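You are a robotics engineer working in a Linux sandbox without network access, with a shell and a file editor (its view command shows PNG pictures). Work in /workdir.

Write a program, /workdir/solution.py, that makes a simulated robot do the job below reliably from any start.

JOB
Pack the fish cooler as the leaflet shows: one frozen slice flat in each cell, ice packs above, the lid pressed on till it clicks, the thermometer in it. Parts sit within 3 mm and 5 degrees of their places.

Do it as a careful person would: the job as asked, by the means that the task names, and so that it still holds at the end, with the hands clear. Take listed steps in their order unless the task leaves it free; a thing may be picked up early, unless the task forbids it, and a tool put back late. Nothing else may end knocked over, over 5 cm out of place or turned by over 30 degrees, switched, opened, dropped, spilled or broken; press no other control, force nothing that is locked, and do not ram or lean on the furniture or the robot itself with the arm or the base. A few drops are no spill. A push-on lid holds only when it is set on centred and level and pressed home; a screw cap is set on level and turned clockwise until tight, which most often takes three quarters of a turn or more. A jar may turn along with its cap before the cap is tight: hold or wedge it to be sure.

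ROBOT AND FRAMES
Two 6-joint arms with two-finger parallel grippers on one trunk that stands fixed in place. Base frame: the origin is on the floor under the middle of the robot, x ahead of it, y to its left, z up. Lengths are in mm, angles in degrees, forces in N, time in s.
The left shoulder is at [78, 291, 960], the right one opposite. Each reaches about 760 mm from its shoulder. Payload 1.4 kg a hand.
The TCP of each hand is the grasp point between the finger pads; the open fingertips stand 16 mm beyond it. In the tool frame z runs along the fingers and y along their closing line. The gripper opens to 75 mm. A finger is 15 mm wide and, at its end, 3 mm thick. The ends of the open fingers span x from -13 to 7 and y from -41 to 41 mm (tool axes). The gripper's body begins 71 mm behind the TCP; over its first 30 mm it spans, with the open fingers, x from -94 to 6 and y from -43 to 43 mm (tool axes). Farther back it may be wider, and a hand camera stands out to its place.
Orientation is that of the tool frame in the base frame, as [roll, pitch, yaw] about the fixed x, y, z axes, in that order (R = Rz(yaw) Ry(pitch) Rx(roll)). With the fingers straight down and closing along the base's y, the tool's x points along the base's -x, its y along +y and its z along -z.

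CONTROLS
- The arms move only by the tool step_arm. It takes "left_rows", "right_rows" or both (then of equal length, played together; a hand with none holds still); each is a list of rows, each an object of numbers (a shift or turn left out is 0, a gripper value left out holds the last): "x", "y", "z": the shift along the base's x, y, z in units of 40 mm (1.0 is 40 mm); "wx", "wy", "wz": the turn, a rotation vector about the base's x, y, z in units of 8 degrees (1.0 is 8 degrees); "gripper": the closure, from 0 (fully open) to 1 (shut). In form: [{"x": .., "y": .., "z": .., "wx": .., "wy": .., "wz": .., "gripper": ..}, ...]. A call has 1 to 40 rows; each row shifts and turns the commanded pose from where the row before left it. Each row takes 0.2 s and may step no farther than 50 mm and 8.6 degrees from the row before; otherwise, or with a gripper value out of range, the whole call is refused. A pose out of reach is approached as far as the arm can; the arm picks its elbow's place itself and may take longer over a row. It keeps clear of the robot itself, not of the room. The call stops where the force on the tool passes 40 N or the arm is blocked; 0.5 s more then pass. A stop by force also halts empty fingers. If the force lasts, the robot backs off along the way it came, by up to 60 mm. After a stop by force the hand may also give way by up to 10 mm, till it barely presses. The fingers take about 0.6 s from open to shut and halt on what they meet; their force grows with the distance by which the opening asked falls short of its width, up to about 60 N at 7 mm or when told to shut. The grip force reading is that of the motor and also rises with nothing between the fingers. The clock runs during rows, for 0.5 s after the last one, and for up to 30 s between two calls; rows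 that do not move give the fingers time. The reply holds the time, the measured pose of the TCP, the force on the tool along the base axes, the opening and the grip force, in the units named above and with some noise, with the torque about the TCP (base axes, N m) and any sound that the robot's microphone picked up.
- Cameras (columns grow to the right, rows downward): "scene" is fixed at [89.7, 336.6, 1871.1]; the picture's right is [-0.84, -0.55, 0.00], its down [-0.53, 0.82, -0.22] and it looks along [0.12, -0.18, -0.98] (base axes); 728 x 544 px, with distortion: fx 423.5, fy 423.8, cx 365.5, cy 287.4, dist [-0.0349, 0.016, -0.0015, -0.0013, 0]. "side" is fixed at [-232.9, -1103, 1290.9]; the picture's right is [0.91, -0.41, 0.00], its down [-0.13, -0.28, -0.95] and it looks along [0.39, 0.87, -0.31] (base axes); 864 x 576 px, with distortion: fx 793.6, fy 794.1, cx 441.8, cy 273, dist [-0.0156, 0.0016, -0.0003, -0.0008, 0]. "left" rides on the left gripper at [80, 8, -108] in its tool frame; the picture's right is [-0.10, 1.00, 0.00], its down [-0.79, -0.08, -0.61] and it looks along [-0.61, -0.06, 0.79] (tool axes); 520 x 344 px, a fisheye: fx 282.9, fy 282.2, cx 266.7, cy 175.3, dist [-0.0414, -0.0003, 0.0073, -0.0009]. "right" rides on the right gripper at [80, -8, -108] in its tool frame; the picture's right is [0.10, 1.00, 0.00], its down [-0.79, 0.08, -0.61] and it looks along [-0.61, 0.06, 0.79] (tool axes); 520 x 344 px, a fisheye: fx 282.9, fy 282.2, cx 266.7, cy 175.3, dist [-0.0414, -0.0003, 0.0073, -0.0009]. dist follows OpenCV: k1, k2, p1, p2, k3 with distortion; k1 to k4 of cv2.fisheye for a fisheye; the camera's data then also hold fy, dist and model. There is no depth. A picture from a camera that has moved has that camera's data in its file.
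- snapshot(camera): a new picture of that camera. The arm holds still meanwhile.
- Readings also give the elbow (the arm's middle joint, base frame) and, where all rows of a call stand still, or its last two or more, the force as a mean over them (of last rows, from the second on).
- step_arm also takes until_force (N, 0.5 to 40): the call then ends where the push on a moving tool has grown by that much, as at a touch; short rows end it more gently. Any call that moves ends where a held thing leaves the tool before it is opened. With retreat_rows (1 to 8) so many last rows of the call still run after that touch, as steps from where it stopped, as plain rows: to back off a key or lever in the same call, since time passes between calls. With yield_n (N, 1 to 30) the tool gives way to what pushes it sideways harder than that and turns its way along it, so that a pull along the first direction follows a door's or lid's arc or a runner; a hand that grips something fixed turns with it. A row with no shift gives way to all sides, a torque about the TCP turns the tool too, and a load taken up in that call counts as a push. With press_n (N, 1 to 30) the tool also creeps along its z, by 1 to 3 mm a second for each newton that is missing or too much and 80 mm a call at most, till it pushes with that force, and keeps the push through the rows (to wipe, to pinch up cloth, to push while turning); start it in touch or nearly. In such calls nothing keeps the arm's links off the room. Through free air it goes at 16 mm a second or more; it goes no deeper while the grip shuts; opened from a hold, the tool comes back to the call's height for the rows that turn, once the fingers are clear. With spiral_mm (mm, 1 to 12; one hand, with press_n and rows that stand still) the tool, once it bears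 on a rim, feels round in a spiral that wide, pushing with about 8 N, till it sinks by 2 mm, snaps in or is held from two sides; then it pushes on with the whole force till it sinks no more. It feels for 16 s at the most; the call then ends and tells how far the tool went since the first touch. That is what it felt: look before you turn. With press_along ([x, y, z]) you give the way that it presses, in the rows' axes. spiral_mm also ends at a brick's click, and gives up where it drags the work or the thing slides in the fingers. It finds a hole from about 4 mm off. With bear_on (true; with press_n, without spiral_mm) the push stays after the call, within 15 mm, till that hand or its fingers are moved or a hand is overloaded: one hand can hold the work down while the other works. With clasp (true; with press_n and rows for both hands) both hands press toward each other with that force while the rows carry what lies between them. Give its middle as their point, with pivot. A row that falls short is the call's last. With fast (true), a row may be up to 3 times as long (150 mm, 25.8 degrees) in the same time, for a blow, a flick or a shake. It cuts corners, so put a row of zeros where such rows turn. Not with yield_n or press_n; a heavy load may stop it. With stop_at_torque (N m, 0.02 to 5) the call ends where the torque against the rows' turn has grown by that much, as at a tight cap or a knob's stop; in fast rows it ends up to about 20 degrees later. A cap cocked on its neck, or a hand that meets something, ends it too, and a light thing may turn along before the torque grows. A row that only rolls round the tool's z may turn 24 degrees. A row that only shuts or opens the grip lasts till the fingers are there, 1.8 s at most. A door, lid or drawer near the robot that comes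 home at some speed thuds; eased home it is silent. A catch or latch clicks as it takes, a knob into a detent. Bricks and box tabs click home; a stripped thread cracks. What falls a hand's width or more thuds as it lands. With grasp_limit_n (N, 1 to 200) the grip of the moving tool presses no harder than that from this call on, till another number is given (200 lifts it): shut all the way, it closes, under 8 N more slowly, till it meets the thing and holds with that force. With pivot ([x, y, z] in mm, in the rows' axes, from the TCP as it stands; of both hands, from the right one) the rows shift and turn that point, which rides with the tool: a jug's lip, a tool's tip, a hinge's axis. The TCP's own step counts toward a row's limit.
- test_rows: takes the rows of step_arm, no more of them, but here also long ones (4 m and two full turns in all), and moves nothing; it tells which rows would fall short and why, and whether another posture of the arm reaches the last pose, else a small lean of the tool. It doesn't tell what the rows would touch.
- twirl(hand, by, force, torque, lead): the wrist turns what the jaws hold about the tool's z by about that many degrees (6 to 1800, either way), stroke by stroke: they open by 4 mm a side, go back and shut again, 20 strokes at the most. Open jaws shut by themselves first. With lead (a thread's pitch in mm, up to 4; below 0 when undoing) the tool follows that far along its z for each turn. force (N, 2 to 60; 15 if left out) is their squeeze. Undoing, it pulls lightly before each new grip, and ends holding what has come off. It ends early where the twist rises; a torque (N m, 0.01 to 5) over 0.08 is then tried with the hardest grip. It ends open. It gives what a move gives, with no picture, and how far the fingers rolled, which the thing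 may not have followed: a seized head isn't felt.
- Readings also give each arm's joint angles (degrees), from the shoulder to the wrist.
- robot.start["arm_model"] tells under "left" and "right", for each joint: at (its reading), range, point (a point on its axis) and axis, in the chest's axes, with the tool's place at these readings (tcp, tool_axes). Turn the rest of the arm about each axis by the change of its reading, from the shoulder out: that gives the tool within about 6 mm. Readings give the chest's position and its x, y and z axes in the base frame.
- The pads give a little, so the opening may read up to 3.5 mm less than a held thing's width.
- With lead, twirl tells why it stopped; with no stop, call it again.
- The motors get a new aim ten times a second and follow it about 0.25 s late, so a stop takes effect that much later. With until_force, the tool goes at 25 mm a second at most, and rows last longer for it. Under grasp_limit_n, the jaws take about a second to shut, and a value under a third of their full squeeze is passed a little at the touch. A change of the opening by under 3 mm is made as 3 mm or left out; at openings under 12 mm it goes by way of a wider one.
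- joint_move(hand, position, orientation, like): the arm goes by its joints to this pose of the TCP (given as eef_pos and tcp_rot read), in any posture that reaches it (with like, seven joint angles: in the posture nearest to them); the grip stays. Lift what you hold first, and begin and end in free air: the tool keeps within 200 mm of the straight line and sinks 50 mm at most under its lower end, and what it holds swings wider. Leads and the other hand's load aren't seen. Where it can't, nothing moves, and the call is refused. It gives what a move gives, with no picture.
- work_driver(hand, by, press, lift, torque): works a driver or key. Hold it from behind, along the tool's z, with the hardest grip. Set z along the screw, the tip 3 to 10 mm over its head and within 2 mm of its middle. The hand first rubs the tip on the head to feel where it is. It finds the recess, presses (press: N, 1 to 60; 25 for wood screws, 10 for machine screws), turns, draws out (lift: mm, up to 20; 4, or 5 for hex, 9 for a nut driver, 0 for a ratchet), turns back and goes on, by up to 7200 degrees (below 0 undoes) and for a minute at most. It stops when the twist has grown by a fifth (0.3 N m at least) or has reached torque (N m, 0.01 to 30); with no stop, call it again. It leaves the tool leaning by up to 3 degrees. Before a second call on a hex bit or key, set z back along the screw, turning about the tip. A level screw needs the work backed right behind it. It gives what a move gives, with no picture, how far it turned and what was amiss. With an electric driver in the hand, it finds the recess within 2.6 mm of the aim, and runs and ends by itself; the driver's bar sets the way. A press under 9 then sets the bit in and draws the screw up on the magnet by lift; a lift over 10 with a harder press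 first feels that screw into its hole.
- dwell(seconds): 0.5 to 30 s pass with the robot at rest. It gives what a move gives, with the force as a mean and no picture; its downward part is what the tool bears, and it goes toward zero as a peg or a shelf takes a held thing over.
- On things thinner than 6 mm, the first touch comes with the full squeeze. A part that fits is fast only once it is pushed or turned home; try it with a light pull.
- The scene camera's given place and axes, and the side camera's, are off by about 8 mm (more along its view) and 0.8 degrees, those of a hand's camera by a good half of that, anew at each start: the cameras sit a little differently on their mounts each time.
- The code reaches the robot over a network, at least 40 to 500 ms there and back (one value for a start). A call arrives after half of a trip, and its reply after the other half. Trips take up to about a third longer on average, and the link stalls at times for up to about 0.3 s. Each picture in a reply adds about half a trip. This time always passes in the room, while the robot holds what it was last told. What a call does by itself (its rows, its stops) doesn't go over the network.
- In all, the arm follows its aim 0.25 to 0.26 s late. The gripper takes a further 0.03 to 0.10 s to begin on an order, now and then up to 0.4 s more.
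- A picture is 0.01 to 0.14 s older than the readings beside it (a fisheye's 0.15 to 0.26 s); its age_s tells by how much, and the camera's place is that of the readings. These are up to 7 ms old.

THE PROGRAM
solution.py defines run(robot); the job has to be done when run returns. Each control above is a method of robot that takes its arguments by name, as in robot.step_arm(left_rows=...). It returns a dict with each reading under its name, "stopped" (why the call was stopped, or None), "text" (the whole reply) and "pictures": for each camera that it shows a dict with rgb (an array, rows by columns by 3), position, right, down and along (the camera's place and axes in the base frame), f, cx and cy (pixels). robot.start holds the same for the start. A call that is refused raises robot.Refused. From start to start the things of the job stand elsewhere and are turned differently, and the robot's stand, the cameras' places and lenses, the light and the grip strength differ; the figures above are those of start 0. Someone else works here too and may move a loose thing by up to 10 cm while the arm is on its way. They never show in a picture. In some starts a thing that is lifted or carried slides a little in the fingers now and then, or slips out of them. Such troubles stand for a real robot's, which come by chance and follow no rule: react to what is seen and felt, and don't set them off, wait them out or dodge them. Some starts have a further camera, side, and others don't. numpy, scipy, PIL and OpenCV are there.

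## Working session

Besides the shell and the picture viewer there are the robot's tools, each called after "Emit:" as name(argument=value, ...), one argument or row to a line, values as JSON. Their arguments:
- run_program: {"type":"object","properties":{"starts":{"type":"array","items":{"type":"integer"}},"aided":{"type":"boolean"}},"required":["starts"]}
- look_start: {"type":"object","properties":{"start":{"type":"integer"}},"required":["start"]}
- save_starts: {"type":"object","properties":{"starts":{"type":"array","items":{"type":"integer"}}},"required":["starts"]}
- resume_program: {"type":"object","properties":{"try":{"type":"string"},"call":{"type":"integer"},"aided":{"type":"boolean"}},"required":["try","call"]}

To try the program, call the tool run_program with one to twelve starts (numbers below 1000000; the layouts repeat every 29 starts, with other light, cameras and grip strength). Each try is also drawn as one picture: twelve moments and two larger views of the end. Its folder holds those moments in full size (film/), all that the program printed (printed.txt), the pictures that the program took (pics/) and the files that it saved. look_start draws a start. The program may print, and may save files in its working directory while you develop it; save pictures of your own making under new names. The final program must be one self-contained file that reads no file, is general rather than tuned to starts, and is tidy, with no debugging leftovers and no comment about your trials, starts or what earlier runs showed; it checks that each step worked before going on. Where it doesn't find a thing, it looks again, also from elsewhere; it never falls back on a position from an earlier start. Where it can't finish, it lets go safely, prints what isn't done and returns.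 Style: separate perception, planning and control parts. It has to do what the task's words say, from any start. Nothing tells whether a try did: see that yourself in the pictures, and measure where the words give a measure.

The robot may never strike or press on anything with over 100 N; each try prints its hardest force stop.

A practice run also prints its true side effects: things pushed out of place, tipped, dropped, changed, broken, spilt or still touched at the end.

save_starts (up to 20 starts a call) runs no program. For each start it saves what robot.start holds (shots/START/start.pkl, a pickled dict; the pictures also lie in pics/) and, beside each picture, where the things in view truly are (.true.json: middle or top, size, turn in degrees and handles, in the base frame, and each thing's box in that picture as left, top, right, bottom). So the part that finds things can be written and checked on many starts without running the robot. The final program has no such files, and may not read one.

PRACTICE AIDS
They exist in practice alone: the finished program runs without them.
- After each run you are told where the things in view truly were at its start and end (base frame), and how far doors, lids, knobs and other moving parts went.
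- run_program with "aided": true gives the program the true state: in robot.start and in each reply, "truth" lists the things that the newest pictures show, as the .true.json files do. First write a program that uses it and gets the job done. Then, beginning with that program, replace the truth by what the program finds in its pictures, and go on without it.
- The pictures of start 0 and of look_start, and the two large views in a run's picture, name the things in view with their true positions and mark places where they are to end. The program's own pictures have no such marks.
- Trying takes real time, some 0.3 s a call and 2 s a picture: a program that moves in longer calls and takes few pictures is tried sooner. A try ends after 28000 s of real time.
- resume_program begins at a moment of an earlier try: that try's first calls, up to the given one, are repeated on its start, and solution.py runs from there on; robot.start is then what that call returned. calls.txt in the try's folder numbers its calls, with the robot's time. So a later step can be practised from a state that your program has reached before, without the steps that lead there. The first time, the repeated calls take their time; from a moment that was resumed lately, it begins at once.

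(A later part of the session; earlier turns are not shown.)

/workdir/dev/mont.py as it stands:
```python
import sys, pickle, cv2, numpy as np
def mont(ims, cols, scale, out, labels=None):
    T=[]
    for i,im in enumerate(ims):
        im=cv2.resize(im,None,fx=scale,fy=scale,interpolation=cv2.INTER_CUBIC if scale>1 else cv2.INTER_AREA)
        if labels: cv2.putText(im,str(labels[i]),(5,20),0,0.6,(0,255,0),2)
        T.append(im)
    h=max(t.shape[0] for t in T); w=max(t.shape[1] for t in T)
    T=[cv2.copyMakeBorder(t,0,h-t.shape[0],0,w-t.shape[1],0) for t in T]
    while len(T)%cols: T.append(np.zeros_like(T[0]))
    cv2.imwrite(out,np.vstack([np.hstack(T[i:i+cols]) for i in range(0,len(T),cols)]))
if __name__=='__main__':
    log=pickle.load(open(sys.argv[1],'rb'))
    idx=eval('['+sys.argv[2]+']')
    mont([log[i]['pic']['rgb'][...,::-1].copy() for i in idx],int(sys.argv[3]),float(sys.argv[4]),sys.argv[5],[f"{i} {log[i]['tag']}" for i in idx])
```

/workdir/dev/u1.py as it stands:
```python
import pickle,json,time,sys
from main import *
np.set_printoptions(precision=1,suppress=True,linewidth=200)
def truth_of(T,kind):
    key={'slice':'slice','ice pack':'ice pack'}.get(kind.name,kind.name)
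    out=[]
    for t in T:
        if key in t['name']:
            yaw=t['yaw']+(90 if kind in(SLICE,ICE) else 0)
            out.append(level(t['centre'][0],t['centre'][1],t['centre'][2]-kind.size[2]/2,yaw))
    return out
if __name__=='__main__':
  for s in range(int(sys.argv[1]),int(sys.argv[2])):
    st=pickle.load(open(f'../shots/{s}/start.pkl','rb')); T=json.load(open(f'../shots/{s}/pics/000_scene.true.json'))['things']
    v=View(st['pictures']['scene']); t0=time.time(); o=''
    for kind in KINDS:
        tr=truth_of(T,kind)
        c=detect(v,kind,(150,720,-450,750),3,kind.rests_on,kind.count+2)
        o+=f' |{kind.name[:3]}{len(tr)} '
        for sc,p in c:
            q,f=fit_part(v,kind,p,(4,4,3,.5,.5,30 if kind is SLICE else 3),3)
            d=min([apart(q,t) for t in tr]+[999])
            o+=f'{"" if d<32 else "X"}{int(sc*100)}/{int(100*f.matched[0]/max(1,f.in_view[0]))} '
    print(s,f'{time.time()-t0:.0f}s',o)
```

```bash
cd /workdir/dev && sed -n 1,300p src/e_ctrl.py
```

```text
# ======================================================================================================
# Control
# ======================================================================================================

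class Setback(Exception):
    """A step went wrong in a way that another attempt may mend."""


class Link:
    """The robot, the newest readings that it gave, and the number of clicks that it has heard."""

    def __init__(self, robot):
        self.robot, self.reply, self.clicks = robot, robot.start, 0

    def step(self, hand, rows, **options):
        self.reply = self.robot.step_arm(**{hand + "_rows": rows}, **options)
        self.clicks += "click" in self.reply["text"].lower()

    def snapshot(self, camera):
        return self.robot.snapshot(camera=camera)["pictures"][camera]


@dataclass
class Load:
    """A held part: its pose in the tool frame, how it was taken and where from."""
    kind: Kind
    pose: np.ndarray
    grasp: Grasp
    origin: np.ndarray


class Arm:
    """One arm, moved by where its hand truly is. Its soft joints are followed up by the readings."""

    def __init__(self, link, hand):
        self.link, self.hand = link, hand
        self.command = self.reading()
        self.bias = np.zeros(6)
        self.picture = link.reply["pictures"][hand]
        self.model = ArmModel(hand, inverse(self.command) @ stated_pose(self.picture))
        self.load = None

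    def reading(self):
        rotation = Rotation.from_euler("xyz", self.link.reply[self.hand + "_tcp_rot"], degrees=True)
        return frame(rotation.as_matrix(), self.link.reply[self.hand + "_eef_pos"])

    def pose(self):
        return self.model.true_pose(self.reading())

    def opening(self):
        return self.link.reply[self.hand + "_grip_width"]

    def holds(self):
        return self.load is not None and self.opening() > .4 * self.load.grasp.width

    def lag(self):
        """How far the hand stays above its command: a measure of what bears it up."""
        return self.reading()[2, 3] - self.command[2, 3]

    def error(self, target):
        return gap(self.reading(), self.model.reading_for(target))

    def aim(self, goal):
        """The tool pose that puts the held part at a goal."""
        return goal @ inverse(self.load.pose)

    # ---- Moving

    def _play(self, commands, stride):
        rows = []
        for command in commands:
            step = gap(self.command, command)
            count = max(1, math.ceil(norm(step[:3]) / stride), math.ceil(norm(step[3:]) / 8))
            row = step / count / (40, 40, 40, 8, 8, 8)
            rows += [dict(zip(("x", "y", "z", "wx", "wy", "wz"), map(float, row)))] * count
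            self.command = command
        rows.append({"x": 0.0})
        for first in range(0, len(rows), 40):
            self.link.step(self.hand, rows[first:first + 40])
            if self.link.reply["stopped"]:
                self.command = moved(self.reading(), self.bias)
                raise Setback(f"the {self.hand} hand was stopped ({self.link.reply['stopped']})")
        if self.load is not None and not self.holds():
            raise Setback(f"the {self.load.kind.name} has slipped out of the fingers")

    def _way(self, start, end):
        """Poses along the straight line, turning the way that keeps the wrist within its range."""
        first, last = joints_for(self.hand, start), joints_for(self.hand, end)
        count = max(1, math.ceil(norm(end[:3, 3] - start[:3, 3]) / 34), math.ceil(abs(last - first)[[0, 4, 5]].max() / 7))
        return [frame(forward(self.hand, first + share * (last - first))[:3, :3],
                      start[:3, 3] + share * (end[:3, 3] - start[:3, 3]))
                for share in np.arange(1, count) / count] + [end]

    def move(self, *targets, stride=36):
        """Goes through true poses in free air."""
        readings, way = [self.reading()] + [self.model.reading_for(target) for target in targets], []
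        for start, end in zip(readings, readings[1:]):
            way += self._way(start, end)
        self._play([moved(pose, self.bias) for pose in way], stride)
        self.bias += .25 * np.clip(gap(self.reading(), self.command) - self.bias, -8, 8)

    def travel(self, target):
        """Goes to a pose by way of the travelling height."""
        here = self.pose()
        if apart(here, target) < 90 and norm(gap(here, target)[3:]) < 25 and here[2, 3] > TRAVEL_HEIGHT - 30:
            return self.move(target)
        over = [shift(z=max(0.0, TRAVEL_HEIGHT - pose[2, 3])) @ pose for pose in (here, target)]
        return self.move(*over, target)

    def rise(self, height, stride=12):
        """Goes straight up from where the hand is, giving up any push."""
        self.move(shift(z=height) @ self.pose(), stride=stride)

    def nudge(self, step, stride=10):
        self._play([moved(self.command, step)], stride)

    def settle(self, target, within=0.7, tries=7):
        """Makes up for the joints' friction and sag until the hand is at the target."""
        for _ in range(tries):
            error = self.error(target)
            if norm(error[:2]) < within and abs(error[2]) < 2 * within and norm(error[3:]) < .6 * within:
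                return
            self.nudge(.85 * error)
        if norm(self.error(target)[:3]) > 6:
            raise Setback(f"the {self.hand} hand does not get to its place")

    def lower(self, target, stride=6.0):
        """Comes down to the target in short, corrected steps; returns how far above it the hand was held up."""
        free, steer = None, np.zeros(2)
        for _ in range(30):
            error, height = self.error(target), self.reading()[2, 3]
            if error[2] > -.6:
                break
            drop = min(stride, max(.3 - error[2], 1.5))
            aside = np.clip(steer + .7 * error[:2], -7, 7) - steer
            steer += aside
            self.nudge(np.r_[aside, -drop, .7 * error[3:]])
            free = self.lag() if free is None or height - self.reading()[2, 3] > .6 * drop else free
            if self.lag() > free + 9:
                break
        return -self.error(target)[2]

    def press(self, depth):
        """Presses down by sending the soft arm that far past what it rests on, or until a click."""
        start, clicks = self.command, self.link.clicks
        for _ in range(int(depth / 8) + 3):
            if self.lag() > depth or self.link.clicks > clicks:
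                break
            self.nudge(np.r_[0, 0, -8, 0, 0, 0], 8)
        self._play([frame(start[:3, :3], np.r_[start[:2, 3], self.reading()[2, 3] - 5])], 15)

    def drag(self, target):
        """Moves sideways and about the upright to a target while the fingers bear on something."""
        for _ in range(10):
            error = self.error(target) * (1, 1, 0, 0, 0, 1)
            if norm(error[:2]) < .6 and abs(error[5]) < .6:
                break
            self.nudge(.8 * error, 4)

    def grip(self, opening, force=None):
        options = {} if force is None else {"grasp_limit_n": force}
        if force is not None or abs(opening - self.opening()) > 1.5:
            self.link.step(self.hand, [{"gripper": float(np.clip(1 - opening / 75, 0, 1))}], **options)

    def let_go(self, spread):
        self.load = None
        self.grip(self.opening() + spread)
        self.move(shift(z=12) @ self.pose(), shift(z=55) @ self.pose(), stride=12)

    # ---- Looking

    def _view(self, pose):
        view = View(self.picture, pose)
        view.cover_hand(self.model.mount(), self.opening())
        return view

    def look(self):
        """A view from the hand. What it holds is measured in it, and then ruled out of it."""
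        self.picture = self.link.snapshot(self.hand)
        tool = self.model.true_pose(stated_pose(self.picture) @ inverse(self.model.stated_mount))
        view = self._view(tool @ self.model.mount())
        if self.load is not None:
            pose = held_pose(view, self.load.kind, inverse(self.model.mount()), self.load.pose)
            if pose is None:
                raise Setback(f"the {self.load.kind.name} is not seen in the fingers")
            self.load.pose = pose
            self._cover_load(view)
        return view

    def _cover_load(self, view):
        if self.load is not None:
            view.cover(apply(inverse(self.model.mount()) @ self.load.pose, self.load.kind.corners(1)))

    def _has_room(self, pose):
        corners = np.zeros((0, 3)) if self.load is None else apply(pose @ self.load.pose, self.load.kind.corners())
        return self.model.leeway(pose) > 2 and np.all((corners[:, 0] > 200) | (corners[:, 2] > 865))

    def viewpoint(self, tool, part, lowest):
        """A pose, turned like the tool, from which the camera sees as much of a part as it can."""
        view = self._view(np.eye(4))
        self._cover_load(view)
        points = apply(part.pose, np.vstack([outline.top for outline in part.kind.outlines]))
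        best, best_merit = None, -math.inf
        for depth in range(70, 211, 20):
            for ahead in range(-60, 61, 20):
                for aside in range(-160, 161, 40):
                    pose = frame(tool[:3, :3], points.mean(0) - tool[:3, :3] @ (ahead, aside, depth))
                    view.pose = pose @ self.model.mount()
                    merit = view.is_clear(view.pixels(points)).mean() - norm(pose[:3, 3] - tool[:3, 3]) / 700
                    if merit > best_merit and pose[2, 3] >= lowest and self._has_room(pose):
                        best, best_merit = pose, merit
        return best

    def look_at(self, part, tool=None, lowest=TRAVEL_HEIGHT - 10):
        """Goes to where a part shows well, with the hand turned like the tool or as suits the arm, and looks."""
        x, y = part.pose[:2, 3]
        bearing = math.degrees(math.atan2(y - 300 * SIDES[self.hand], x - 60))
        tools = [] if tool is None else [tool]
        for tool in tools + [tool_at(x, y, 860, bearing, tilt) for tilt in (10, 30, -10, 45)]:
            pose = self.viewpoint(tool, part, lowest)
            if pose is not None:
                self.travel(pose)
                return self.look()
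        raise Setback(f"the {self.hand} hand finds no place to look at the {part.kind.name} from")


class Packer:
    """Takes the leaflet's steps one by one, and keeps track of where everything is."""
    PARKS = ((190, 500, 990), (210, 170, 990))

    def __init__(self, robot):
        self.link = Link(robot)
        self.arms = {hand: Arm(self.link, hand) for hand in SIDES}
        self.models = {hand: arm.model for hand, arm in self.arms.items()}
        self.base, self.parts, self.ground = None, [], None
        self.sitting = {step.kind.name: {} for step in STEPS}
        self.last_arm, self.lost_at, self.unchecked = self.arms["left"], None, set()

    # ---- Getting to know the table and the arms

    def park(self, hand, index=0):
        x, y, z = self.PARKS[index]
        target = level(x, y * SIDES[hand], z, 0) @ turn("y", -10) @ DOWN
        if apart(self.arms[hand].pose(), target) > 30:
            self.arms[hand].travel(target)

    def use(self, hand):
        """One arm, with the other out of its way."""
        self.park("left" if hand == "right" else "right")
        self.last_arm = self.arms[hand]
        return self.last_arm

    def overhead_views(self):
        views = []
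        for index in (1, 0):
            for hand in SIDES:
                self.park(hand, index)
            views.append(View(self.link.snapshot("scene")))
        return views

    def find_parts(self):
        parts = survey([View(self.link.robot.start["pictures"]["scene"])] + self.overhead_views())
        self.base = next((part for part in parts if part.kind is BASE), None)
        self.parts = [part for part in parts if part is not self.base]
        corners = [apply(part.pose, part.kind.corners()[:4])[:, :2] for part in parts if part.kind in (SLICE, ICE)]
        if self.base is None or len(corners) < 4:
            raise Setback("the cooler and its contents are not seen")
        self.ground = cv2.convexHull(np.vstack(corners).astype(np.float32))[:, 0]

    def calibrate(self, hand):
        """Learns how the arm and its camera deviate, from pictures of the parts in many postures."""
        arm = self.use(hand)
        landmarks = [self.base] + [part for part in self.parts if part.kind in (LID, ICE, SLICE)]
        calibration = Calibration(ArmModel(hand, arm.model.stated_mount), landmarks)
        arm.model = self.models[hand] = calibration.model
        for target, tool in calibration_tour(hand, landmarks):
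            pose = arm.viewpoint(tool, target, 865)
            if pose is not None:
                arm.travel(pose)
                arm.look()
                calibration.add(arm.picture, arm.opening(), target)
        if calibration.pictures < 4:
            raise Setback(f"the {hand} hand does not see the parts where the fixed camera does")
        for index, part in enumerate(landmarks):
            part.pose = calibration.landmark(index)

    def prepare(self):
        self.find_parts()
        for hand in ("right", "left"):
            self.calibrate(hand)
        return True

    # ---- Finding things

    def packed(self):
        return [Part(step.kind, self.base.pose @ step.seats[index] @ offset)
                for step in STEPS for index, offset in self.sitting[step.kind.name].items()]

    def sight(self, view, part, least_seen=.3):
        """Updates a part's pose from a picture, also if it has been moved; tells whether it is there."""
```

```bash
cd /workdir/dev && sed -n 300,560p src/e_ctrl.py; cat hook.py; cat build.sh; cat ../solution.py
```

```text
        """Updates a part's pose from a picture, also if it has been moved; tells whether it is there."""
        others = [other for other in self.parts + self.packed() if other is not part and other.kind is part.kind]
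        pose = locate(view, part, others, least_seen)
        if pose is not None:
            part.pose = pose
        return pose is not None

    def sight_cooler(self, arm, tool=None):
        view = arm.look_at(self.base, tool)
        if not self.sight(view, self.base, .2):
            found = survey(self.overhead_views(), kinds=[self.base.kind]) if arm.load is None else []
            if found:
                self.base.pose = aligned(found[0].pose, self.base.pose)
            raise Setback("the cooler is not where it was")
        return view

    def look_for(self, kind, wanted):
        """Looks for parts until that many are known: where one was lost, from overhead, then all over the table."""
        def known():
            return [part for part in self.parts + self.packed() if part.kind is kind]

        def look_round(place):
            arm = self.use("left" if place[1, 3] > 20 else "right")
            view = arm.look_at(Part(BASE, levelled(place, TABLE - 40)))
            for pose in scour(view, kind, place):
                if len(known()) < wanted and not any(same_spot(kind, pose, other.pose) for other in known()):
                    self.parts.append(Part(kind, pose))

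        if self.lost_at is not None and len(known()) < wanted:
            look_round(self.lost_at)
        self.lost_at = None
        if len(known()) < wanted:
            self.parts += survey(self.overhead_views(), self.parts + self.packed(), [kind])
        for y in range(620, -400, -200):
            for x in (300, 500):
                if len(known()) < wanted:
                    look_round(shift(x, y))

    # ---- Picking and placing

    def take_hold(self, arm, part, grasp):
        """Closes the fingers on a part; returns its pose in the tool frame."""
        kind, expected = part.kind, part.pose
        arm.grip(grasp.opening)
        view = arm.look_at(part, part.pose @ grasp.tool, part.pose[2, 3] + kind.size[2] + 60)
        if not self.sight(view, part):
            self.parts = [other for other in self.parts if other is not part]
            raise Setback(f"the {kind.name} is not where it was")
        if apart(expected, part.pose) > 25 or strain(arm.model, part.pose @ grasp.tool) == math.inf:
            raise Setback(f"the {kind.name} has been moved")
        clearance = kind.size[2] - (grasp.tool @ shift(z=16))[2, 3] + 10
        arm.move(shift(z=clearance) @ part.pose @ grasp.tool)
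        arm.settle(shift(z=clearance) @ part.pose @ grasp.tool, 1.5)
        if not sharpen(arm.look(), part):
            raise Setback(f"the {kind.name} is not under the hand")
        target = part.pose @ grasp.tool
        arm.settle(shift(z=clearance - 4) @ target, 1.0)
        if arm.lower(target) > 3:
            raise Setback(f"the fingers do not come down beside the {kind.name}")
        arm.settle(target, .8, 3)
        arm.grip(0, grasp.force)
        if not max(grasp.width - 4.5, 1) < arm.opening() < grasp.width + 3:
            closed = arm.opening()
            arm.grip(grasp.opening)
            raise Setback(f"the fingers closed to {closed} mm on the {kind.name}")
        slip = gap(target, arm.pose())[:3]
        slip -= target[:3, 1] * (slip @ target[:3, 1])
        return inverse(shift(*slip) @ target) @ part.pose

    def pick(self, arm, part, grasp):
        arm.load = Load(part.kind, self.take_hold(arm, part, grasp), grasp, part.pose)
        self.parts.remove(part)
        arm.rise(45, 8)

    def place(self, arm, step, goal):
        """Sets the held part on a seat, correcting the aim by sight on the way down."""
        def target(height, aside=(0, 0)):
            return arm.aim(shift(*aside, height) @ self.base.pose @ goal)

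        self.sight_cooler(arm, target(0))
        if strain(arm.model, target(0)) == math.inf:
            self.put_down(arm, arm.load.origin)
            return
        if step.kind is LID:
            aside = self.base.pose[:3, :3] @ (goal @ arm.load.grasp.tool)[:3, :2] @ (45, 0)
            aside -= (self.base.pose @ goal)[:3, 0] * np.sign(arm.load.grasp.tool[0, 3]) * 55
            arm.travel(target(24, aside[:2]))
            arm.settle(target(24, aside[:2]), 1.5)
            sharpen(arm.look(), self.base)
        arm.move(target(step.stations[0] + 8))
        for height in step.stations:
            if arm.lower(target(height + 2), 12) > 4:
                raise Setback(f"the {step.kind.name} is held up above its place")
            arm.settle(target(height + 2), 1.0)
            view = arm.look()
            if step.kind is not LID and not sharpen(view, self.base):
                raise Setback("the cooler is not under the hand")
            arm.settle(target(height))
        arm.lower(target(step.drop), 4)
        if step.push:
            arm.press(step.push)
        if -arm.error(target(max(step.drop, 0)))[2] > 3.5:
            raise Setback(f"the {step.kind.name} does not go down into its place")
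        arm.let_go(step.spread)

    def put_down(self, arm, goal):
        """Sets the held part down outside the cooler."""
        arm.travel(arm.aim(shift(z=35) @ goal))
        try:
            arm.look()
        except Setback:
            self.lost_at = goal
        arm.settle(arm.aim(shift(z=20) @ goal), 1.0)
        arm.lower(arm.aim(shift(z=-4) @ goal), 6)
        self.parts.append(Part(arm.load.kind, goal))
        arm.let_go(12)

    def slide_cooler(self):
        """Slides the cooler by its wall to where all of it is within easy reach."""
        move = cooler_move(self.models["left"], self.base, self.parts) if self.base.kind is BASE else None
        if move is not None:
            arm = self.use("left")
            held = inverse(self.take_hold(arm, self.base, move.grasp))
            arm.move(shift(*gap(self.base.pose, move.goal)[:2]) @ self.base.pose @ held, stride=5)
            self.base.pose = levelled(arm.pose() @ inverse(held), self.base.pose[2, 3])
            arm.let_go(16)
            self.sight_cooler(arm)
        return True

    def carry(self, step):
        """Takes one part of this step to a free seat, or on its way there."""
        kind, sitting = step.kind, self.sitting[step.kind.name]
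        self.look_for(kind, kind.count)
        choice = [part for part in self.parts if part.kind is kind]
        choice = [part for part in choice if part.meets(self.base)] or choice
        seats = {index: seat for index, seat in enumerate(step.seats) if index not in sitting}
        move = next_move(self.models, choice, self.parts, placings_for(self.models, kind, self.base.pose, seats),
                         self.ground)
        if move is None:
            self.slide_cooler()
            raise Setback(f"there is no {kind.name} within reach")
        arm = self.use(move.hand)
        self.pick(arm, move.part, move.grasp)
        if move.seat is None:
            self.put_down(arm, move.goal)
            return
        for tries_left in (2, 1, 0):
            try:
                self.place(arm, step, move.goal)
                break
            except Setback:
                if not tries_left or not arm.holds():
                    raise
        if move.part not in self.parts and not any(part.pose is move.part.pose for part in self.parts):
            sitting[move.seat] = np.eye(4)
            self.unchecked.add(move.seat)

    def tidy(self):
        """Frees and raises the hands after a setback."""
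        for arm in self.arms.values():
            if arm.holds():
                self.put_down(arm, arm.load.origin)
            elif arm.load is not None:
                self.lost_at, arm.load = arm.pose(), None
            if arm.pose()[2, 3] < TRAVEL_HEIGHT - 80:
                arm.rise(TRAVEL_HEIGHT - 20 - arm.pose()[2, 3])

    # ---- Checking and correcting

    def examine(self, step):
        """Measures how the parts sit on the seats of this step that ought to be filled."""
        arm, sitting = self.use(self.last_arm.hand), self.sitting[step.kind.name]
        arm.grip(75)
        view = self.sight_cooler(arm, arm.pose())
        for index in list(sitting):
            seat = step.seats[index]
            offset = seat_offset(view, step.kind, self.base, seat, sitting[index])
            if offset is None:
                arm = self.use("left")
                closer = arm.look_at(Part(step.kind, self.base.pose @ seat))
                sharpen(closer, self.base)
                offset = seat_offset(closer, step.kind, self.base, seat, sitting[index])
            if offset is None:
                self.lost_at = self.base.pose @ seat
                del sitting[index]
            else:
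                sitting[index] = offset
        self.unchecked.clear()

    def slide(self, step, index):
        """Corrects a flat part that lies a little off its seat, with the fingertips on its top."""
        arm, offset = self.use("left"), self.sitting[step.kind.name][index]
        part, goal = Part(step.kind, self.base.pose @ step.seats[index] @ offset), self.base.pose @ step.seats[index]
        touches = [tool_at(0, 0, step.kind.size[2], yaw, tilt) for yaw in (0, 180) for tilt in (0, 10, 20, 30)]
        touch = min(touches, key=lambda touch: strain(arm.model, goal @ touch) - touch[2, 2] * -3)
        self.unchecked.add(index)
        arm.grip(26)
        arm.travel(shift(z=45) @ part.pose @ touch)
        sharpen(arm.look(), part)
        arm.settle(shift(z=40) @ part.pose @ touch, 1.5)
        arm.lower(shift(z=-6) @ part.pose @ touch)
        arm.drag(goal @ inverse(levelled(part.pose, goal[2, 3])) @ arm.pose())
        arm.nudge(np.r_[0, 0, arm.lag() + 10, 0, 0, 0])
        arm.rise(45)

    def advance(self, step):
        """Does the next thing that this step needs; tells whether it is complete."""
        sitting = self.sitting[step.kind.name]
        if self.unchecked:
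            self.examine(step)
        for index, offset in list(sitting.items()):
            if misfit(step.kind, offset) > 1:
                if step.kind in (SLICE, ICE) and lies_flat(offset):
                    self.slide(step, index)
                    return False
                self.parts.append(Part(step.kind, self.base.pose @ step.seats[index] @ sitting.pop(index)))
        if len(sitting) == len(step.seats):
            return True
        self.carry(step)
        return False

    def persist(self, attempt, tries):
        """Repeats an attempt until it reports success, mending setbacks in between."""
        for _ in range(tries):
            try:
                self.tidy()
                if attempt():
                    return True
            except Setback as setback:
                print(f"Setback: {setback}.")
        return False

    def pack(self):
        self.persist(self.prepare, 3)
        self.persist(self.slide_cooler, 3)
        for step in STEPS[:4]:
            self.persist(lambda: self.advance(step), 3 * len(step.seats) + 4)
        for hand in SIDES:
            self.park(hand)


def run(robot):
    Packer(robot).pack()
"""Development wrapper: logs calls, fits and overlays; the program itself is main.py."""
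import sys, pickle, time, traceback, os, functools, shutil
import main
from main import *
np.set_printoptions(precision=1,suppress=True,linewidth=220)
LOG=None; ST=dict(n=-1,calls=0,view=None,truth=None,img=None,t=0,tag='',depth=0); MOT=[]
def log(*a): print(f"[{ST['calls']}/{ST['t']:.0f}s]",*a,file=LOG,flush=True)
def p4(T): return '(%.1f %.1f %.1f y%.1f l%.1f)'%(*T[:3,3],yaw_of(T),lean_of(T))
def truths(kind):
    out=[]
    for t in ST['truth'] or []:
        if kind.name in t['name']:
            out.append(level(t['centre'][0],t['centre'][1],t['centre'][2]-kind.size[2]/2,t['yaw']+(90 if kind in(SLICE,ICE) else 0)))
    return out
def flush():
    if ST['img'] is not None:
        cv2.putText(ST['img'],f"{ST['n']} {ST['tag']}",(5,22),0,.7,(0,255,0),2); cv2.imwrite(f"o/{ST['n']:03d}.jpg",ST['img'])
def wrap(owner,name,after=None,before=None):
    f=getattr(owner,name)
    @functools.wraps(f)
    def g(*a,**k):
        if before: before(*a,**k)
        r=f(*a,**k)
        if after: after(r,*a,**k)
        return r
    setattr(owner,name,g)
def install():
    global LOG
    LOG=open('log.txt','w'); os.makedirs('o',exist_ok=True); os.makedirs('raw',exist_ok=True); shutil.copy(main.__file__,'main_copy.py')
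    def snapshot(self,camera):
        flush(); r=self.robot.snapshot(camera=camera); ST['calls']+=1; ST['n']+=1; ST['truth']=r.get('truth'); p=r['pictures'][camera]
        ST['img']=cv2.resize(p['rgb'][...,::-1].copy(),None,fx=1.5,fy=1.5,interpolation=cv2.INTER_CUBIC); ST['rgb']=p['rgb']
        ST['tag']=[f.name for f in traceback.extract_stack() if f.filename.endswith(('main.py','solution.py')) and f.name not in('look','g','look_at','sight_cooler')][-1]
        arm=ST['packer'].arms.get(camera)
        pickle.dump(dict(pic=p,truth=ST['truth'],model=arm and arm.model,load=arm and arm.load and (arm.load.kind.name,arm.load.pose),base=ST['packer'].base and ST['packer'].base.pose,reply={k:v for k,v in self.reply.items() if k not in('pictures','truth','arm_model')}),open(f"raw/{ST['n']:03d}.pkl",'wb'))
        log('PIC',ST['n'],camera,ST['tag']); return p
    Link.snapshot=snapshot
    def stepped(r,self,hand,rows,**k):
        ST['calls']+=1; q=self.reply; ST['t']=q['time_s']; arm=ST['packer'].arms[hand]
        MOT.append(dict(hand=hand,cmd=arm.command.copy(),read=arm.reading(),true=arm.pose(),F=q[hand+'_force'],M=q[hand+'_ft_torque'],n=len(rows),call=ST['calls'],w=q[hand+'_grip_width'],who=[f.name for f in traceback.extract_stack() if f.name not in('g','nudge','_play','stepped')][-1]))
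        extra=[l for l in q['text'].split('\n') if not l.startswith(('left','right','time_s','chest'))]
        extra=[l for l in extra if any(w in l.lower() for w in('sound','click','thud','stop','heard','short'))]
        if q['stopped'] or extra: log('   !!',q['stopped'],extra)
    wrap(Link,'step',stepped)
    f0=main.fit
    def fit(view,shapes,poses_for,*a,**k):
        r=f0(view,shapes,poses_for,*a,**k); ST['fit']=r
        if ST['img'] is not None and view.rgb.shape[:2]==ST['rgb'].shape[:2] and view.fisheye and r.matched.sum()>.5*r.in_view.sum():
            for sh,T in zip(shapes,poses_for(r.values)):
                for ol in sh:
                    u=view.project(apply(T,ol.seen_from(inverse(T)[:3,3])[0]))
                    for x,c in zip(u,view.is_clear(u)):
                        if c: cv2.circle(ST['img'],tuple(np.round(((x+.5)*1.5-.5)*16).astype(int)),12,(0,255,0),-1,cv2.LINE_AA,4)
        return r
    main.fit=fit
    def fs():
        r=ST['fit']; return f"m{r.matched[0]:.0f}/{r.in_view[0]:.0f}/{r.total[0]:.0f} s{r.surprise:.1f}"
    def a_refit(r,view,kind,guess,*a,**k):
        log('   refit',kind.name,fs(),'NONE' if r is None else p4(r)+' d'+str(untwist(inverse(guess)@r)))
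    wrap(main,'refit',a_refit)
    wrap(main,'held_pose',lambda r,view,kind,tool,guess: log('   load',fs(),'NONE' if r is None else untwist(inverse(guess)@r)))
    def a_seat(r,view,kind,base,seat,guess):
        tb,tp=truths(BASE),truths(kind); o=''
        if tb and tp:
            S=aligned(tb[0],base.pose)@seat; t=min(tp,key=lambda t:apart(t,S)); o='truth '+str(untwist(inverse(S)@aligned(t,S))[[0,1,2,5]])
        log('  SEAT',kind.name,seat[:2,3],None if r is None else untwist(r),o)
    wrap(main,'seat_offset',a_seat)
    wrap(Calibration,'add',lambda r,self,*a: log('   cal',r,f"{ST['fit'].matched.sum():.0f}/{ST['fit'].in_view.sum():.0f} s{ST['fit'].surprise:.1f}"))
    wrap(Packer,'calibrate',lambda r,self,h: log('CAL',h,self.models[h].values*np.r_[[1]*6,[10]*3,[1]*9]))
    wrap(Packer,'find_parts',lambda r,self: log('PARTS',' '.join(p.kind.name[:3]+str(np.r_[p.pose[:2,3],yaw_of(p.pose)].round().astype(int)) for p in [self.base]+self.parts)))
    mv=lambda m,*a,**k: log('MOVE',None if m is None else f'{m.part.kind.name} {m.hand} tilt {m.grasp.tilt} cost {m.cost:.1f} {p4(m.part.pose)} -> {p4(m.goal)} seat {m.seat}')
    wrap(main,'next_move',mv); wrap(main,'cooler_move',mv)
    def b_calls(*a,**k): ST['c0']=ST['calls']
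    for nm in ('settle','lower','drag'):
        wrap(Arm,nm,lambda r,self,t,*a,nm=nm,**k: log('  ',nm,ST['calls']-ST['c0'],self.error(t),'lag %.1f'%self.lag(),self.link.reply[self.hand+'_force'] if nm!='settle' else ''),b_calls)
    wrap(Arm,'grip',lambda r,self,o,f=None: log('   grip %.0f'%o,'->',self.opening(),self.link.reply[self.hand+'_finger_force']))
    wrap(Arm,'press',lambda r,self,d: log('   PRESS',d,'clicks',self.link.clicks,p4(ST['p0']),'->',p4(self.pose())),lambda self,d: ST.update(p0=self.pose()))
    wrap(Packer,'slide',before=lambda self,st,i: log('SLIDE',st.kind.name,i))
    def init(self,*a): Exception.__init__(self,*a); log('SETBACK',*a)
    Setback.__init__=init
    def save(self,*a,**k):
        link=self.link; robot,reply=link.robot,link.reply; link.robot=None
        pickle.dump(self,open(f"state_{ST['calls']}.pkl",'wb')); link.robot=robot; log('STATE',ST['calls'],a[0].kind.name if a else '')
    for nm in ('advance','slide_cooler','close'):
        if hasattr(Packer,nm): wrap(Packer,nm,before=save)
def load(state):
    P=pickle.load(open(state,'rb')); byname={k.name:k for k in KINDS+(CLOSED,)}
    for p in P.parts+[P.base]: p.kind=byname[p.kind.name]
    return P
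def go(robot,job,state=None):
    install(); t0=time.process_time()
    if state:
        P=load(state); P.link.robot=robot; ST['calls']=int(state.split('_')[-1][:-4])
    else: P=Packer(robot)
    ST['packer']=P
    try: job(P)
    except Exception: log(traceback.format_exc()); print(traceback.format_exc()[-400:])
    flush(); pickle.dump(MOT,open('mot.pkl','wb')); log('END cpu %.0f'%(time.process_time()-t0))
#!/bin/bash
cd /workdir/dev; cat src/*.py > main.py
import sys; sys.path.insert(0,'/workdir/dev')
import hook
from main import *
def run(robot):
    hook.go(robot,lambda P:P.pack())
```

```bash
cd /workdir && ls; ls runs | tail -20; cat dev/ov.py; cat dev/w4.py | head -60; ls runs/010_start19 | head -40
```

```text
dev
pics
runs
shots
solution.py
start0
v
003_start7
004_start0
005_start0
006_start0
006_start15
006_start23
006_start25
007_start0
007_start4
008_start0
009_start0
009_start19
010_start0
010_start19
010_start28
010_start5
import sys,cv2,glob
from mont import mont
run=sorted(glob.glob('/workdir/runs/'+sys.argv[1]+'*'))[-1]; idx=eval('['+sys.argv[2]+']')
mont([cv2.imread(f'{run}/o/{i:03d}.jpg') for i in idx],int(sys.argv[3]),float(sys.argv[4]) if len(sys.argv)>4 else .8,'/workdir/v/a.png')
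import sys,glob,pickle
from u1 import *
K={k.name:k for k in KINDS}
def rawview(run,i):
    d=pickle.load(open(glob.glob(f'../runs/{run}*')[0]+f'/raw/{i:03d}.pkl','rb')); m=d['model']
    tool=m.true_pose(stated_pose(d['pic'])@inverse(m.stated_mount)); v=View(d['pic'],tool@m.mount()); v.cover_hand(m.mount(),d['reply'][m.hand+'_grip_width'])
    return d,m,tool,v
if __name__=='__main__':
  run=sys.argv[1]
  for i in eval(sys.argv[2]):
    d,m,tool,v=rawview(run,i)
    if not d['load']: continue
    k=K[d['load'][0]]; hp=held_pose(v,k,inverse(m.mount()),d['load'][1])
    if hp is None: print(i,'none'); continue
    v.cover(apply(inverse(m.mount())@hp,k.corners(1)))
    B=Part(BASE,d['base']); sharpen(v,B); sharpen(v,B)
    e=inverse(B.pose)@tool@hp; tb=truth_of(d['truth'],BASE); tp=truth_of(d['truth'],k)
    if not tb or not tp: print(i,'no truth'); continue
    tb=aligned(tb[0],B.pose); t=min((inverse(tb)@t for t in tp),key=lambda t:norm(t[:3,3]-e[:3,3]))
    print(i,k.name,'est',e[:3,3],'truth',t[:3,3],'err',e[:3,3]-t[:3,3],'yaw %.1f'%yaw_of(inverse(aligned(t,e))@e),'lean %.1f %.1f'%(lean_of(e),lean_of(B.pose)),'bz %.1f'%B.pose[2,3])
calls.txt
film
film.png
log.txt
main_copy.py
mot.pkl
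o
pics
printed.txt
raw
solution.py
state_1011.pkl
state_1047.pkl
state_1089.pkl
state_1122.pkl
state_1143.pkl
state_1152.pkl
state_1163.pkl
state_1171.pkl
state_1185.pkl
state_1193.pkl
state_142.pkl
state_189.pkl
state_192.pkl
state_227.pkl
state_237.pkl
state_239.pkl
state_278.pkl
state_303.pkl
state_328.pkl
state_353.pkl
state_394.pkl
state_43.pkl
state_438.pkl
state_477.pkl
state_522.pkl
state_555.pkl
state_588.pkl
state_619.pkl
state_654.pkl
```

View /workdir/start0/pics/000_side.png

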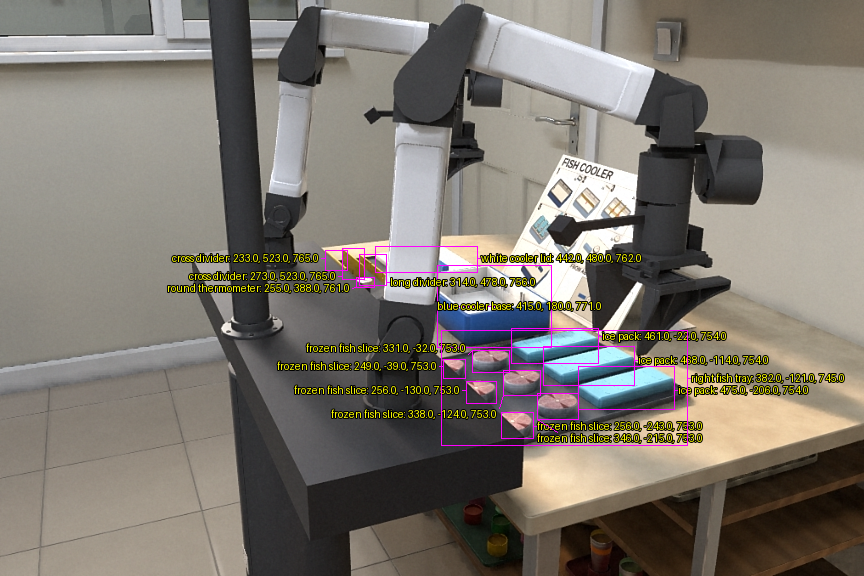

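```bash
cd /workdir/runs; for s in 0 28 19; do echo == $s; grep -n -B3 SETBACK 010_start$s/log.txt | grep -E "SETBACK|PIC|refit|load|lower" | cut -c1-150 | head -60; done
```

```text
== 0
67-[69/177s] PIC 24 left place
68-[69/177s]    load m16/28/118 s0.4 NONE
69:[69/177s] SETBACK the long divider is not seen in the fingers
81-[84/199s] PIC 27 left place
82-[84/199s]    load m14/28/118 s0.4 NONE
83:[84/199s] SETBACK the long divider is not seen in the fingers
95-[95/216s] PIC 30 left place
96-[95/216s]    load m14/28/118 s0.5 NONE
97:[95/216s] SETBACK the long divider is not seen in the fingers
120-[126/279s] PIC 35 left place
121-[126/279s]    load m16/28/118 s0.1 NONE
122:[126/279s] SETBACK the long divider is not seen in the fingers
128-[131/287s] PIC 37 left place
129-[131/287s]    load m16/29/118 s0.5 NONE
130:[131/287s] SETBACK the long divider is not seen in the fingers
136-[137/297s] PIC 39 left place
137-[137/297s]    load m16/28/118 s0.2 NONE
138:[137/297s] SETBACK the long divider is not seen in the fingers
189-[207/425s] PIC 48 left take_hold
190-[207/425s]    refit cross divider m40/78/78 s1.0 NONE
191:[207/425s] SETBACK the cross divider is not under the hand
198-[211/430s] PIC 50 left take_hold
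199-[211/430s]    refit cross divider m40/78/78 s0.9 NONE
200:[211/430s] SETBACK the cross divider is not under the hand
207-[216/437s] PIC 52 left take_hold
208-[216/437s]    refit cross divider m45/78/78 s0.9 NONE
209:[216/437s] SETBACK the cross divider is not under the hand
277-[320/611s] PIC 63 left take_hold
278-[320/611s]    refit slice m48/48/48 s1.5 (246.6 -54.3 745.4 y12.3 l0.1) d[-4.3  1.   1.4 -0.   0.1 -0.7]
279:[328/622s] SETBACK the left hand does not get to its place
283-[331/627s] PIC 64 left take_hold
284-[331/627s]    refit slice m48/48/48 s1.2 (247.8 -49.9 745.0 y12.5 l0.1) d[ 2.1  4.  -0.3 -0.   0.   0.2]
285:[339/642s] SETBACK the left hand does not get to its place
289-[342/648s] PIC 65 left take_hold
290-[342/648s]    refit slice m48/48/48 s0.3 (248.0 -49.3 744.8 y12.5 l0.2) d[ 0.3  0.6 -0.3 -0.   0.   0. ]
291:[350/664s] SETBACK the left hand does not get to its place
295-[353/670s] PIC 66 left take_hold
296-[353/670s]    refit slice m48/48/48 s0.2 (248.1 -49.7 744.6 y12.9 l0.2) d[ 0.  -0.4 -0.2 -0.   0.   0.4]
297:[361/684s] SETBACK the left hand does not get to its place
301-[364/690s] PIC 67 left take_hold
302-[364/690s]    refit slice m48/48/48 s0.1 (248.2 -49.8 744.5 y12.6 l0.2) d[-0.  -0.2 -0.1 -0.   0.  -0.3]
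303:[372/705s] SETBACK the left hand does not get to its place
307-[375/711s] PIC 68 left take_hold
308-[375/711s]    refit slice m48/48/48 s0.2 (248.3 -50.6 744.4 y12.5 l0.2) d[-0.  -0.8 -0.1 -0.   0.  -0.1]
309:[383/726s] SETBACK the left hand does not get to its place
313-[386/732s] PIC 69 left take_hold
314-[386/732s]    refit slice m48/48/48 s0.2 (248.6 -50.1 744.2 y12.9 l0.3) d[ 0.4  0.4 -0.2 -0.   0.   0.4]
315:[394/747s] SETBACK the left hand does not get to its place
319-[397/753s] PIC 70 left take_hold
320-[397/753s]    refit slice m48/48/48 s0.1 (248.6 -50.2 744.0 y12.9 l0.3) d[ 0.  -0.  -0.2 -0.   0.  -0. ]
321:[405/768s] SETBACK the left hand does not get to its place
325-[408/774s] PIC 71 left take_hold
326-[408/774s]    refit slice m48/48/48 s0.2 (247.9 -50.4 743.9 y12.7 l0.3) d[-0.7 -0.1 -0.2 -0.   0.  -0.2]
327:[416/789s] SETBACK the left hand does not get to its place
331-[419/795s] PIC 72 left take_hold
332-[419/795s]    refit slice m48/48/48 s0.3 (248.3 -51.2 743.6 y12.5 l0.3) d[ 0.1 -0.9 -0.2 -0.   0.  -0.2]
333:[427/810s] SETBACK the left hand does not get to its place
337-[430/817s] PIC 73 left take_hold
338-[430/817s]    refit slice m48/48/48 s0.2 (248.6 -50.7 743.6 y12.6 l0.4) d[ 0.4  0.4 -0.1 -0.   0.   0.1]
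339:[438/832s] SETBACK the left hand does not get to its place
== 28
56-[61/155s] PIC 22 left place
57-[61/155s]    load m14/27/118 s0.2 NONE
58:[61/155s] SETBACK the long divider is not seen in the fingers
59-[63/157s] PIC 23 left place
60-[63/157s]    load m15/27/118 s0.2 NONE
61:[63/157s] SETBACK the long divider is not seen in the fingers
62-[65/159s] PIC 24 left place
63-[65/159s]    load m16/27/118 s0.2 NONE
64:[65/159s] SETBACK the long divider is not seen in the fingers
87-[97/215s] PIC 29 left place
88-[97/215s]    load m13/23/118 s1.0 NONE
89:[97/215s] SETBACK the long divider is not seen in the fingers
90-[99/218s] PIC 30 left place
91-[99/218s]    load m15/25/118 s0.1 NONE
92:[99/218s] SETBACK the long divider is not seen in the fingers
98-[104/225s] PIC 32 left place
99-[104/225s]    load m13/23/118 s1.0 NONE
100:[104/225s] SETBACK the long divider is not seen in the fingers
123-[138/285s] PIC 37 left place
124-[138/285s]    load m15/27/118 s0.4 NONE
125:[138/285s] SETBACK the long divider is not seen in the fingers
131-[146/296s] PIC 39 left place
132-[146/296s]    load m15/27/118 s0.4 NONE
133:[146/296s] SETBACK the long divider is not seen in the fingers
139-[152/305s] PIC 41 left place
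140-[152/305s]    load m15/27/118 s0.5 NONE
141:[152/305s] SETBACK the long divider is not seen in the fingers
164-[185/364s] PIC 46 left place
165-[185/364s]    load m15/27/118 s0.5 NONE
166:[185/364s] SETBACK the long divider is not seen in the fingers
172-[191/372s] PIC 48 left place
173-[191/372s]    load m15/27/118 s0.5 NONE
174:[191/372s] SETBACK the long divider is not seen in the fingers
180-[197/381s] PIC 50 left place
181-[197/381s]    load m15/27/118 s0.5 NONE
182:[197/381s] SETBACK the long divider is not seen in the fingers
205-[227/437s] PIC 55 left place
206-[227/437s]    load m16/27/118 s0.5 NONE
207:[227/437s] SETBACK the long divider is not seen in the fingers
219-[240/454s] PIC 58 left place
220-[240/454s]    load m14/27/118 s0.1 NONE
221:[240/454s] SETBACK the long divider is not seen in the fingers
233-[260/481s] PIC 61 left place
234-[260/481s]    load m15/27/118 s0.2 NONE
235:[260/481s] SETBACK the long divider is not seen in the fingers
258-[291/538s] PIC 66 left place
259-[291/538s]    load m15/27/118 s0.6 NONE
260:[291/538s] SETBACK the long divider is not seen in the fingers
266-[301/551s] PIC 68 left place
267-[301/551s]    load m15/27/118 s0.5 NONE
268:[301/551s] SETBACK the long divider is not seen in the fingers
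274-[306/559s] PIC 70 left place
275-[306/559s]    load m15/27/118 s0.5 NONE
276:[306/559s] SETBACK the long divider is not seen in the fingers
299-[341/620s] PIC 75 left place
300-[341/620s]    load m15/27/118 s0.5 NONE
301:[341/620s] SETBACK the long divider is not seen in the fingers
307-[347/628s] PIC 77 left place
308-[347/628s]    load m15/27/118 s0.5 NONE
309:[347/628s] SETBACK the long divider is not seen in the fingers
== 19
186-[236/343s] PIC 43 left take_hold
187-[236/343s]    refit slice m0/48/48 s0.1 NONE
188:[236/343s] SETBACK the slice is not under the hand
194-[239/347s]    refit slice m46/46/48 s0.5 (288.8 -41.7 743.4 y-4.6 l0.1) d[-1.2  1.3 -0.3 -0.   0.1 -4.6]
195-[239/347s]    refit slice m41/41/48 s0.5 (389.6 -0.8 743.8 y-12.4 l0.0) d[-0.1 -1.9  0.2  0.   0.  -2.4]
196-[239/347s]    refit slice m13/21/48 s0.4 NONE
197:[239/347s] SETBACK the slice has been moved
304-[374/511s] PIC 60 left place
305-[374/511s]    load m18/32/48 s0.4 NONE
306:[374/511s] SETBACK the slice is not seen in the fingers
312-[380/518s] PIC 62 left place
313-[380/518s]    load m17/32/48 s0.5 NONE
314:[380/518s] SETBACK the slice is not seen in the fingers
315-[382/520s] PIC 63 left place
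316-[382/520s]    load m17/32/48 s0.4 NONE
317:[382/520s] SETBACK the slice is not seen in the fingers
340-[414/563s] PIC 68 left place
341-[414/563s]    load m18/31/48 s0.5 NONE
342:[414/563s] SETBACK the slice is not seen in the fingers
348-[420/570s] PIC 70 left place
349-[420/570s]    load m18/32/48 s0.4 NONE
350:[420/570s] SETBACK the slice is not seen in the fingers
356-[425/575s] PIC 72 left place
357-[425/575s]    load m17/31/48 s0.4 NONE
358:[425/575s] SETBACK the slice is not seen in the fingers
381-[459/619s] PIC 77 left place
382-[459/619s]    load m18/33/48 s0.4 NONE
383:[459/619s] SETBACK the slice is not seen in the fingers
384-[461/622s] PIC 78 left place
385-[461/622s]    load m17/32/48 s0.5 NONE
386:[461/622s] SETBACK the slice is not seen in the fingers
387-[463/623s] PIC 79 left place
388-[463/623s]    load m20/32/48 s0.4 NONE
389:[463/623s] SETBACK the slice is not seen in the fingers
412-[498/669s] PIC 84 left place
413-[498/669s]    load m20/31/48 s0.3 NONE
414:[498/669s] SETBACK the slice is not seen in the fingers
420-[505/677s] PIC 86 left place
421-[505/677s]    load m19/32/48 s0.3 NONE
422:[505/677s] SETBACK the slice is not seen in the fingers
428-[511/683s] PIC 88 left place
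429-[511/683s]    load m18/32/48 s0.3 NONE
430:[511/683s] SETBACK the slice is not seen in the fingers
448-[538/720s] PIC 92 left place
449-[538/720s]    load m17/33/48 s0.5 NONE
450:[538/720s] SETBACK the slice is not seen in the fingers
451-[540/721s] PIC 93 left place
452-[540/721s]    load m17/33/48 s0.6 NONE
453:[540/721s] SETBACK the slice is not seen in the fingers
454-[542/722s] PIC 94 left place
455-[542/722s]    load m17/33/48 s0.5 NONE
456:[542/722s] SETBACK the slice is not seen in the fingers
474-[572/762s] PIC 98 left place
475-[572/762s]    load m16/32/48 s0.4 NONE
476:[572/762s] SETBACK the slice is not seen in the fingers
477-[574/763s] PIC 99 left place
478-[574/763s]    load m15/32/48 s0.4 NONE
479:[574/763s] SETBACK the slice is not seen in the fingers
480-[576/764s] PIC 100 left place
481-[576/764s]    load m17/32/48 s0.4 NONE
```

```bash
cd /workdir/dev; cat mont.py; cat > x1.py <<'E'
import cv2,pickle
from mont import mont
def im(run,i): return cv2.imread(f'/workdir/runs/{run}/o/{i:03d}.jpg')
mont([im('010_start0',24),im('010_start0',48),im('010_start28',22),im('010_start19',43)],2,1.0,'/workdir/v/a.png')
E
python3 x1.py; grep -n "SETBACK" ../runs/010_start19/log.txt | cut -c1-100 | tail -12; grep -n "not under" -B3 ../runs/010_start28/log.txt | head -20
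```

```text
import sys, pickle, cv2, numpy as np
def mont(ims, cols, scale, out, labels=None):
    T=[]
    for i,im in enumerate(ims):
        im=cv2.resize(im,None,fx=scale,fy=scale,interpolation=cv2.INTER_CUBIC if scale>1 else cv2.INTER_AREA)
        if labels: cv2.putText(im,str(labels[i]),(5,20),0,0.6,(0,255,0),2)
        T.append(im)
    h=max(t.shape[0] for t in T); w=max(t.shape[1] for t in T)
    T=[cv2.copyMakeBorder(t,0,h-t.shape[0],0,w-t.shape[1],0) for t in T]
    while len(T)%cols: T.append(np.zeros_like(T[0]))
    cv2.imwrite(out,np.vstack([np.hstack(T[i:i+cols]) for i in range(0,len(T),cols)]))
if __name__=='__main__':
    log=pickle.load(open(sys.argv[1],'rb'))
    idx=eval('['+sys.argv[2]+']')
    mont([log[i]['pic']['rgb'][...,::-1].copy() for i in idx],int(sys.argv[3]),float(sys.argv[4]),sys.argv[5],[f"{i} {log[i]['tag']}" for i in idx])
687:[850/1099s] SETBACK the slice is not seen in the fingers
690:[852/1100s] SETBACK the slice is not seen in the fingers
710:[882/1140s] SETBACK the slice is not seen in the fingers
713:[884/1141s] SETBACK the slice is not seen in the fingers
716:[886/1142s] SETBACK the slice is not seen in the fingers
914:[1143/1446s] SETBACK the fingers do not come down beside the ice pack
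925:[1152/1455s] SETBACK the fingers do not come down beside the ice pack
936:[1163/1466s] SETBACK the fingers do not come down beside the ice pack
947:[1171/1474s] SETBACK the fingers do not come down beside the ice pack
958:[1185/1488s] SETBACK the fingers do not come down beside the ice pack
969:[1193/1495s] SETBACK the fingers do not come down beside the ice pack
980:[1201/1503s] SETBACK the fingers do not come down beside the ice pack
328-[368/666s]    settle 1 [ 0.4  0.5  0.2  0.3 -0.1  0. ] lag 21.1 
329-[369/666s] PIC 82 left take_hold
330-[369/666s]    refit cross divider m39/78/78 s0.5 NONE
331:[369/666s] SETBACK the cross divider is not under the hand
--
337-[372/671s]    settle 0 [-0.7 -0.1 -2.  -0.2 -0.   0.2] lag 22.7 
338-[373/671s] PIC 84 left take_hold
339-[373/671s]    refit cross divider m39/78/78 s0.5 NONE
340:[373/671s] SETBACK the cross divider is not under the hand
--
346-[376/676s]    settle 0 [-0.1  0.6 -2.1  0.  -0.1  0. ] lag 23.7 
347-[377/676s] PIC 86 left take_hold
348-[377/676s]    refit cross divider m37/78/78 s0.2 NONE
349:[377/676s] SETBACK the cross divider is not under the hand
--
355-[383/685s]    settle 3 [ 0.1 -0.9 -0.4  0.1 -0.2 -0.1] lag 19.4 
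356-[384/685s] PIC 88 left take_hold
357-[384/685s]    refit cross divider m41/78/78 s0.4 NONE
358:[384/685s] SETBACK the cross divider is not under the hand
--
```

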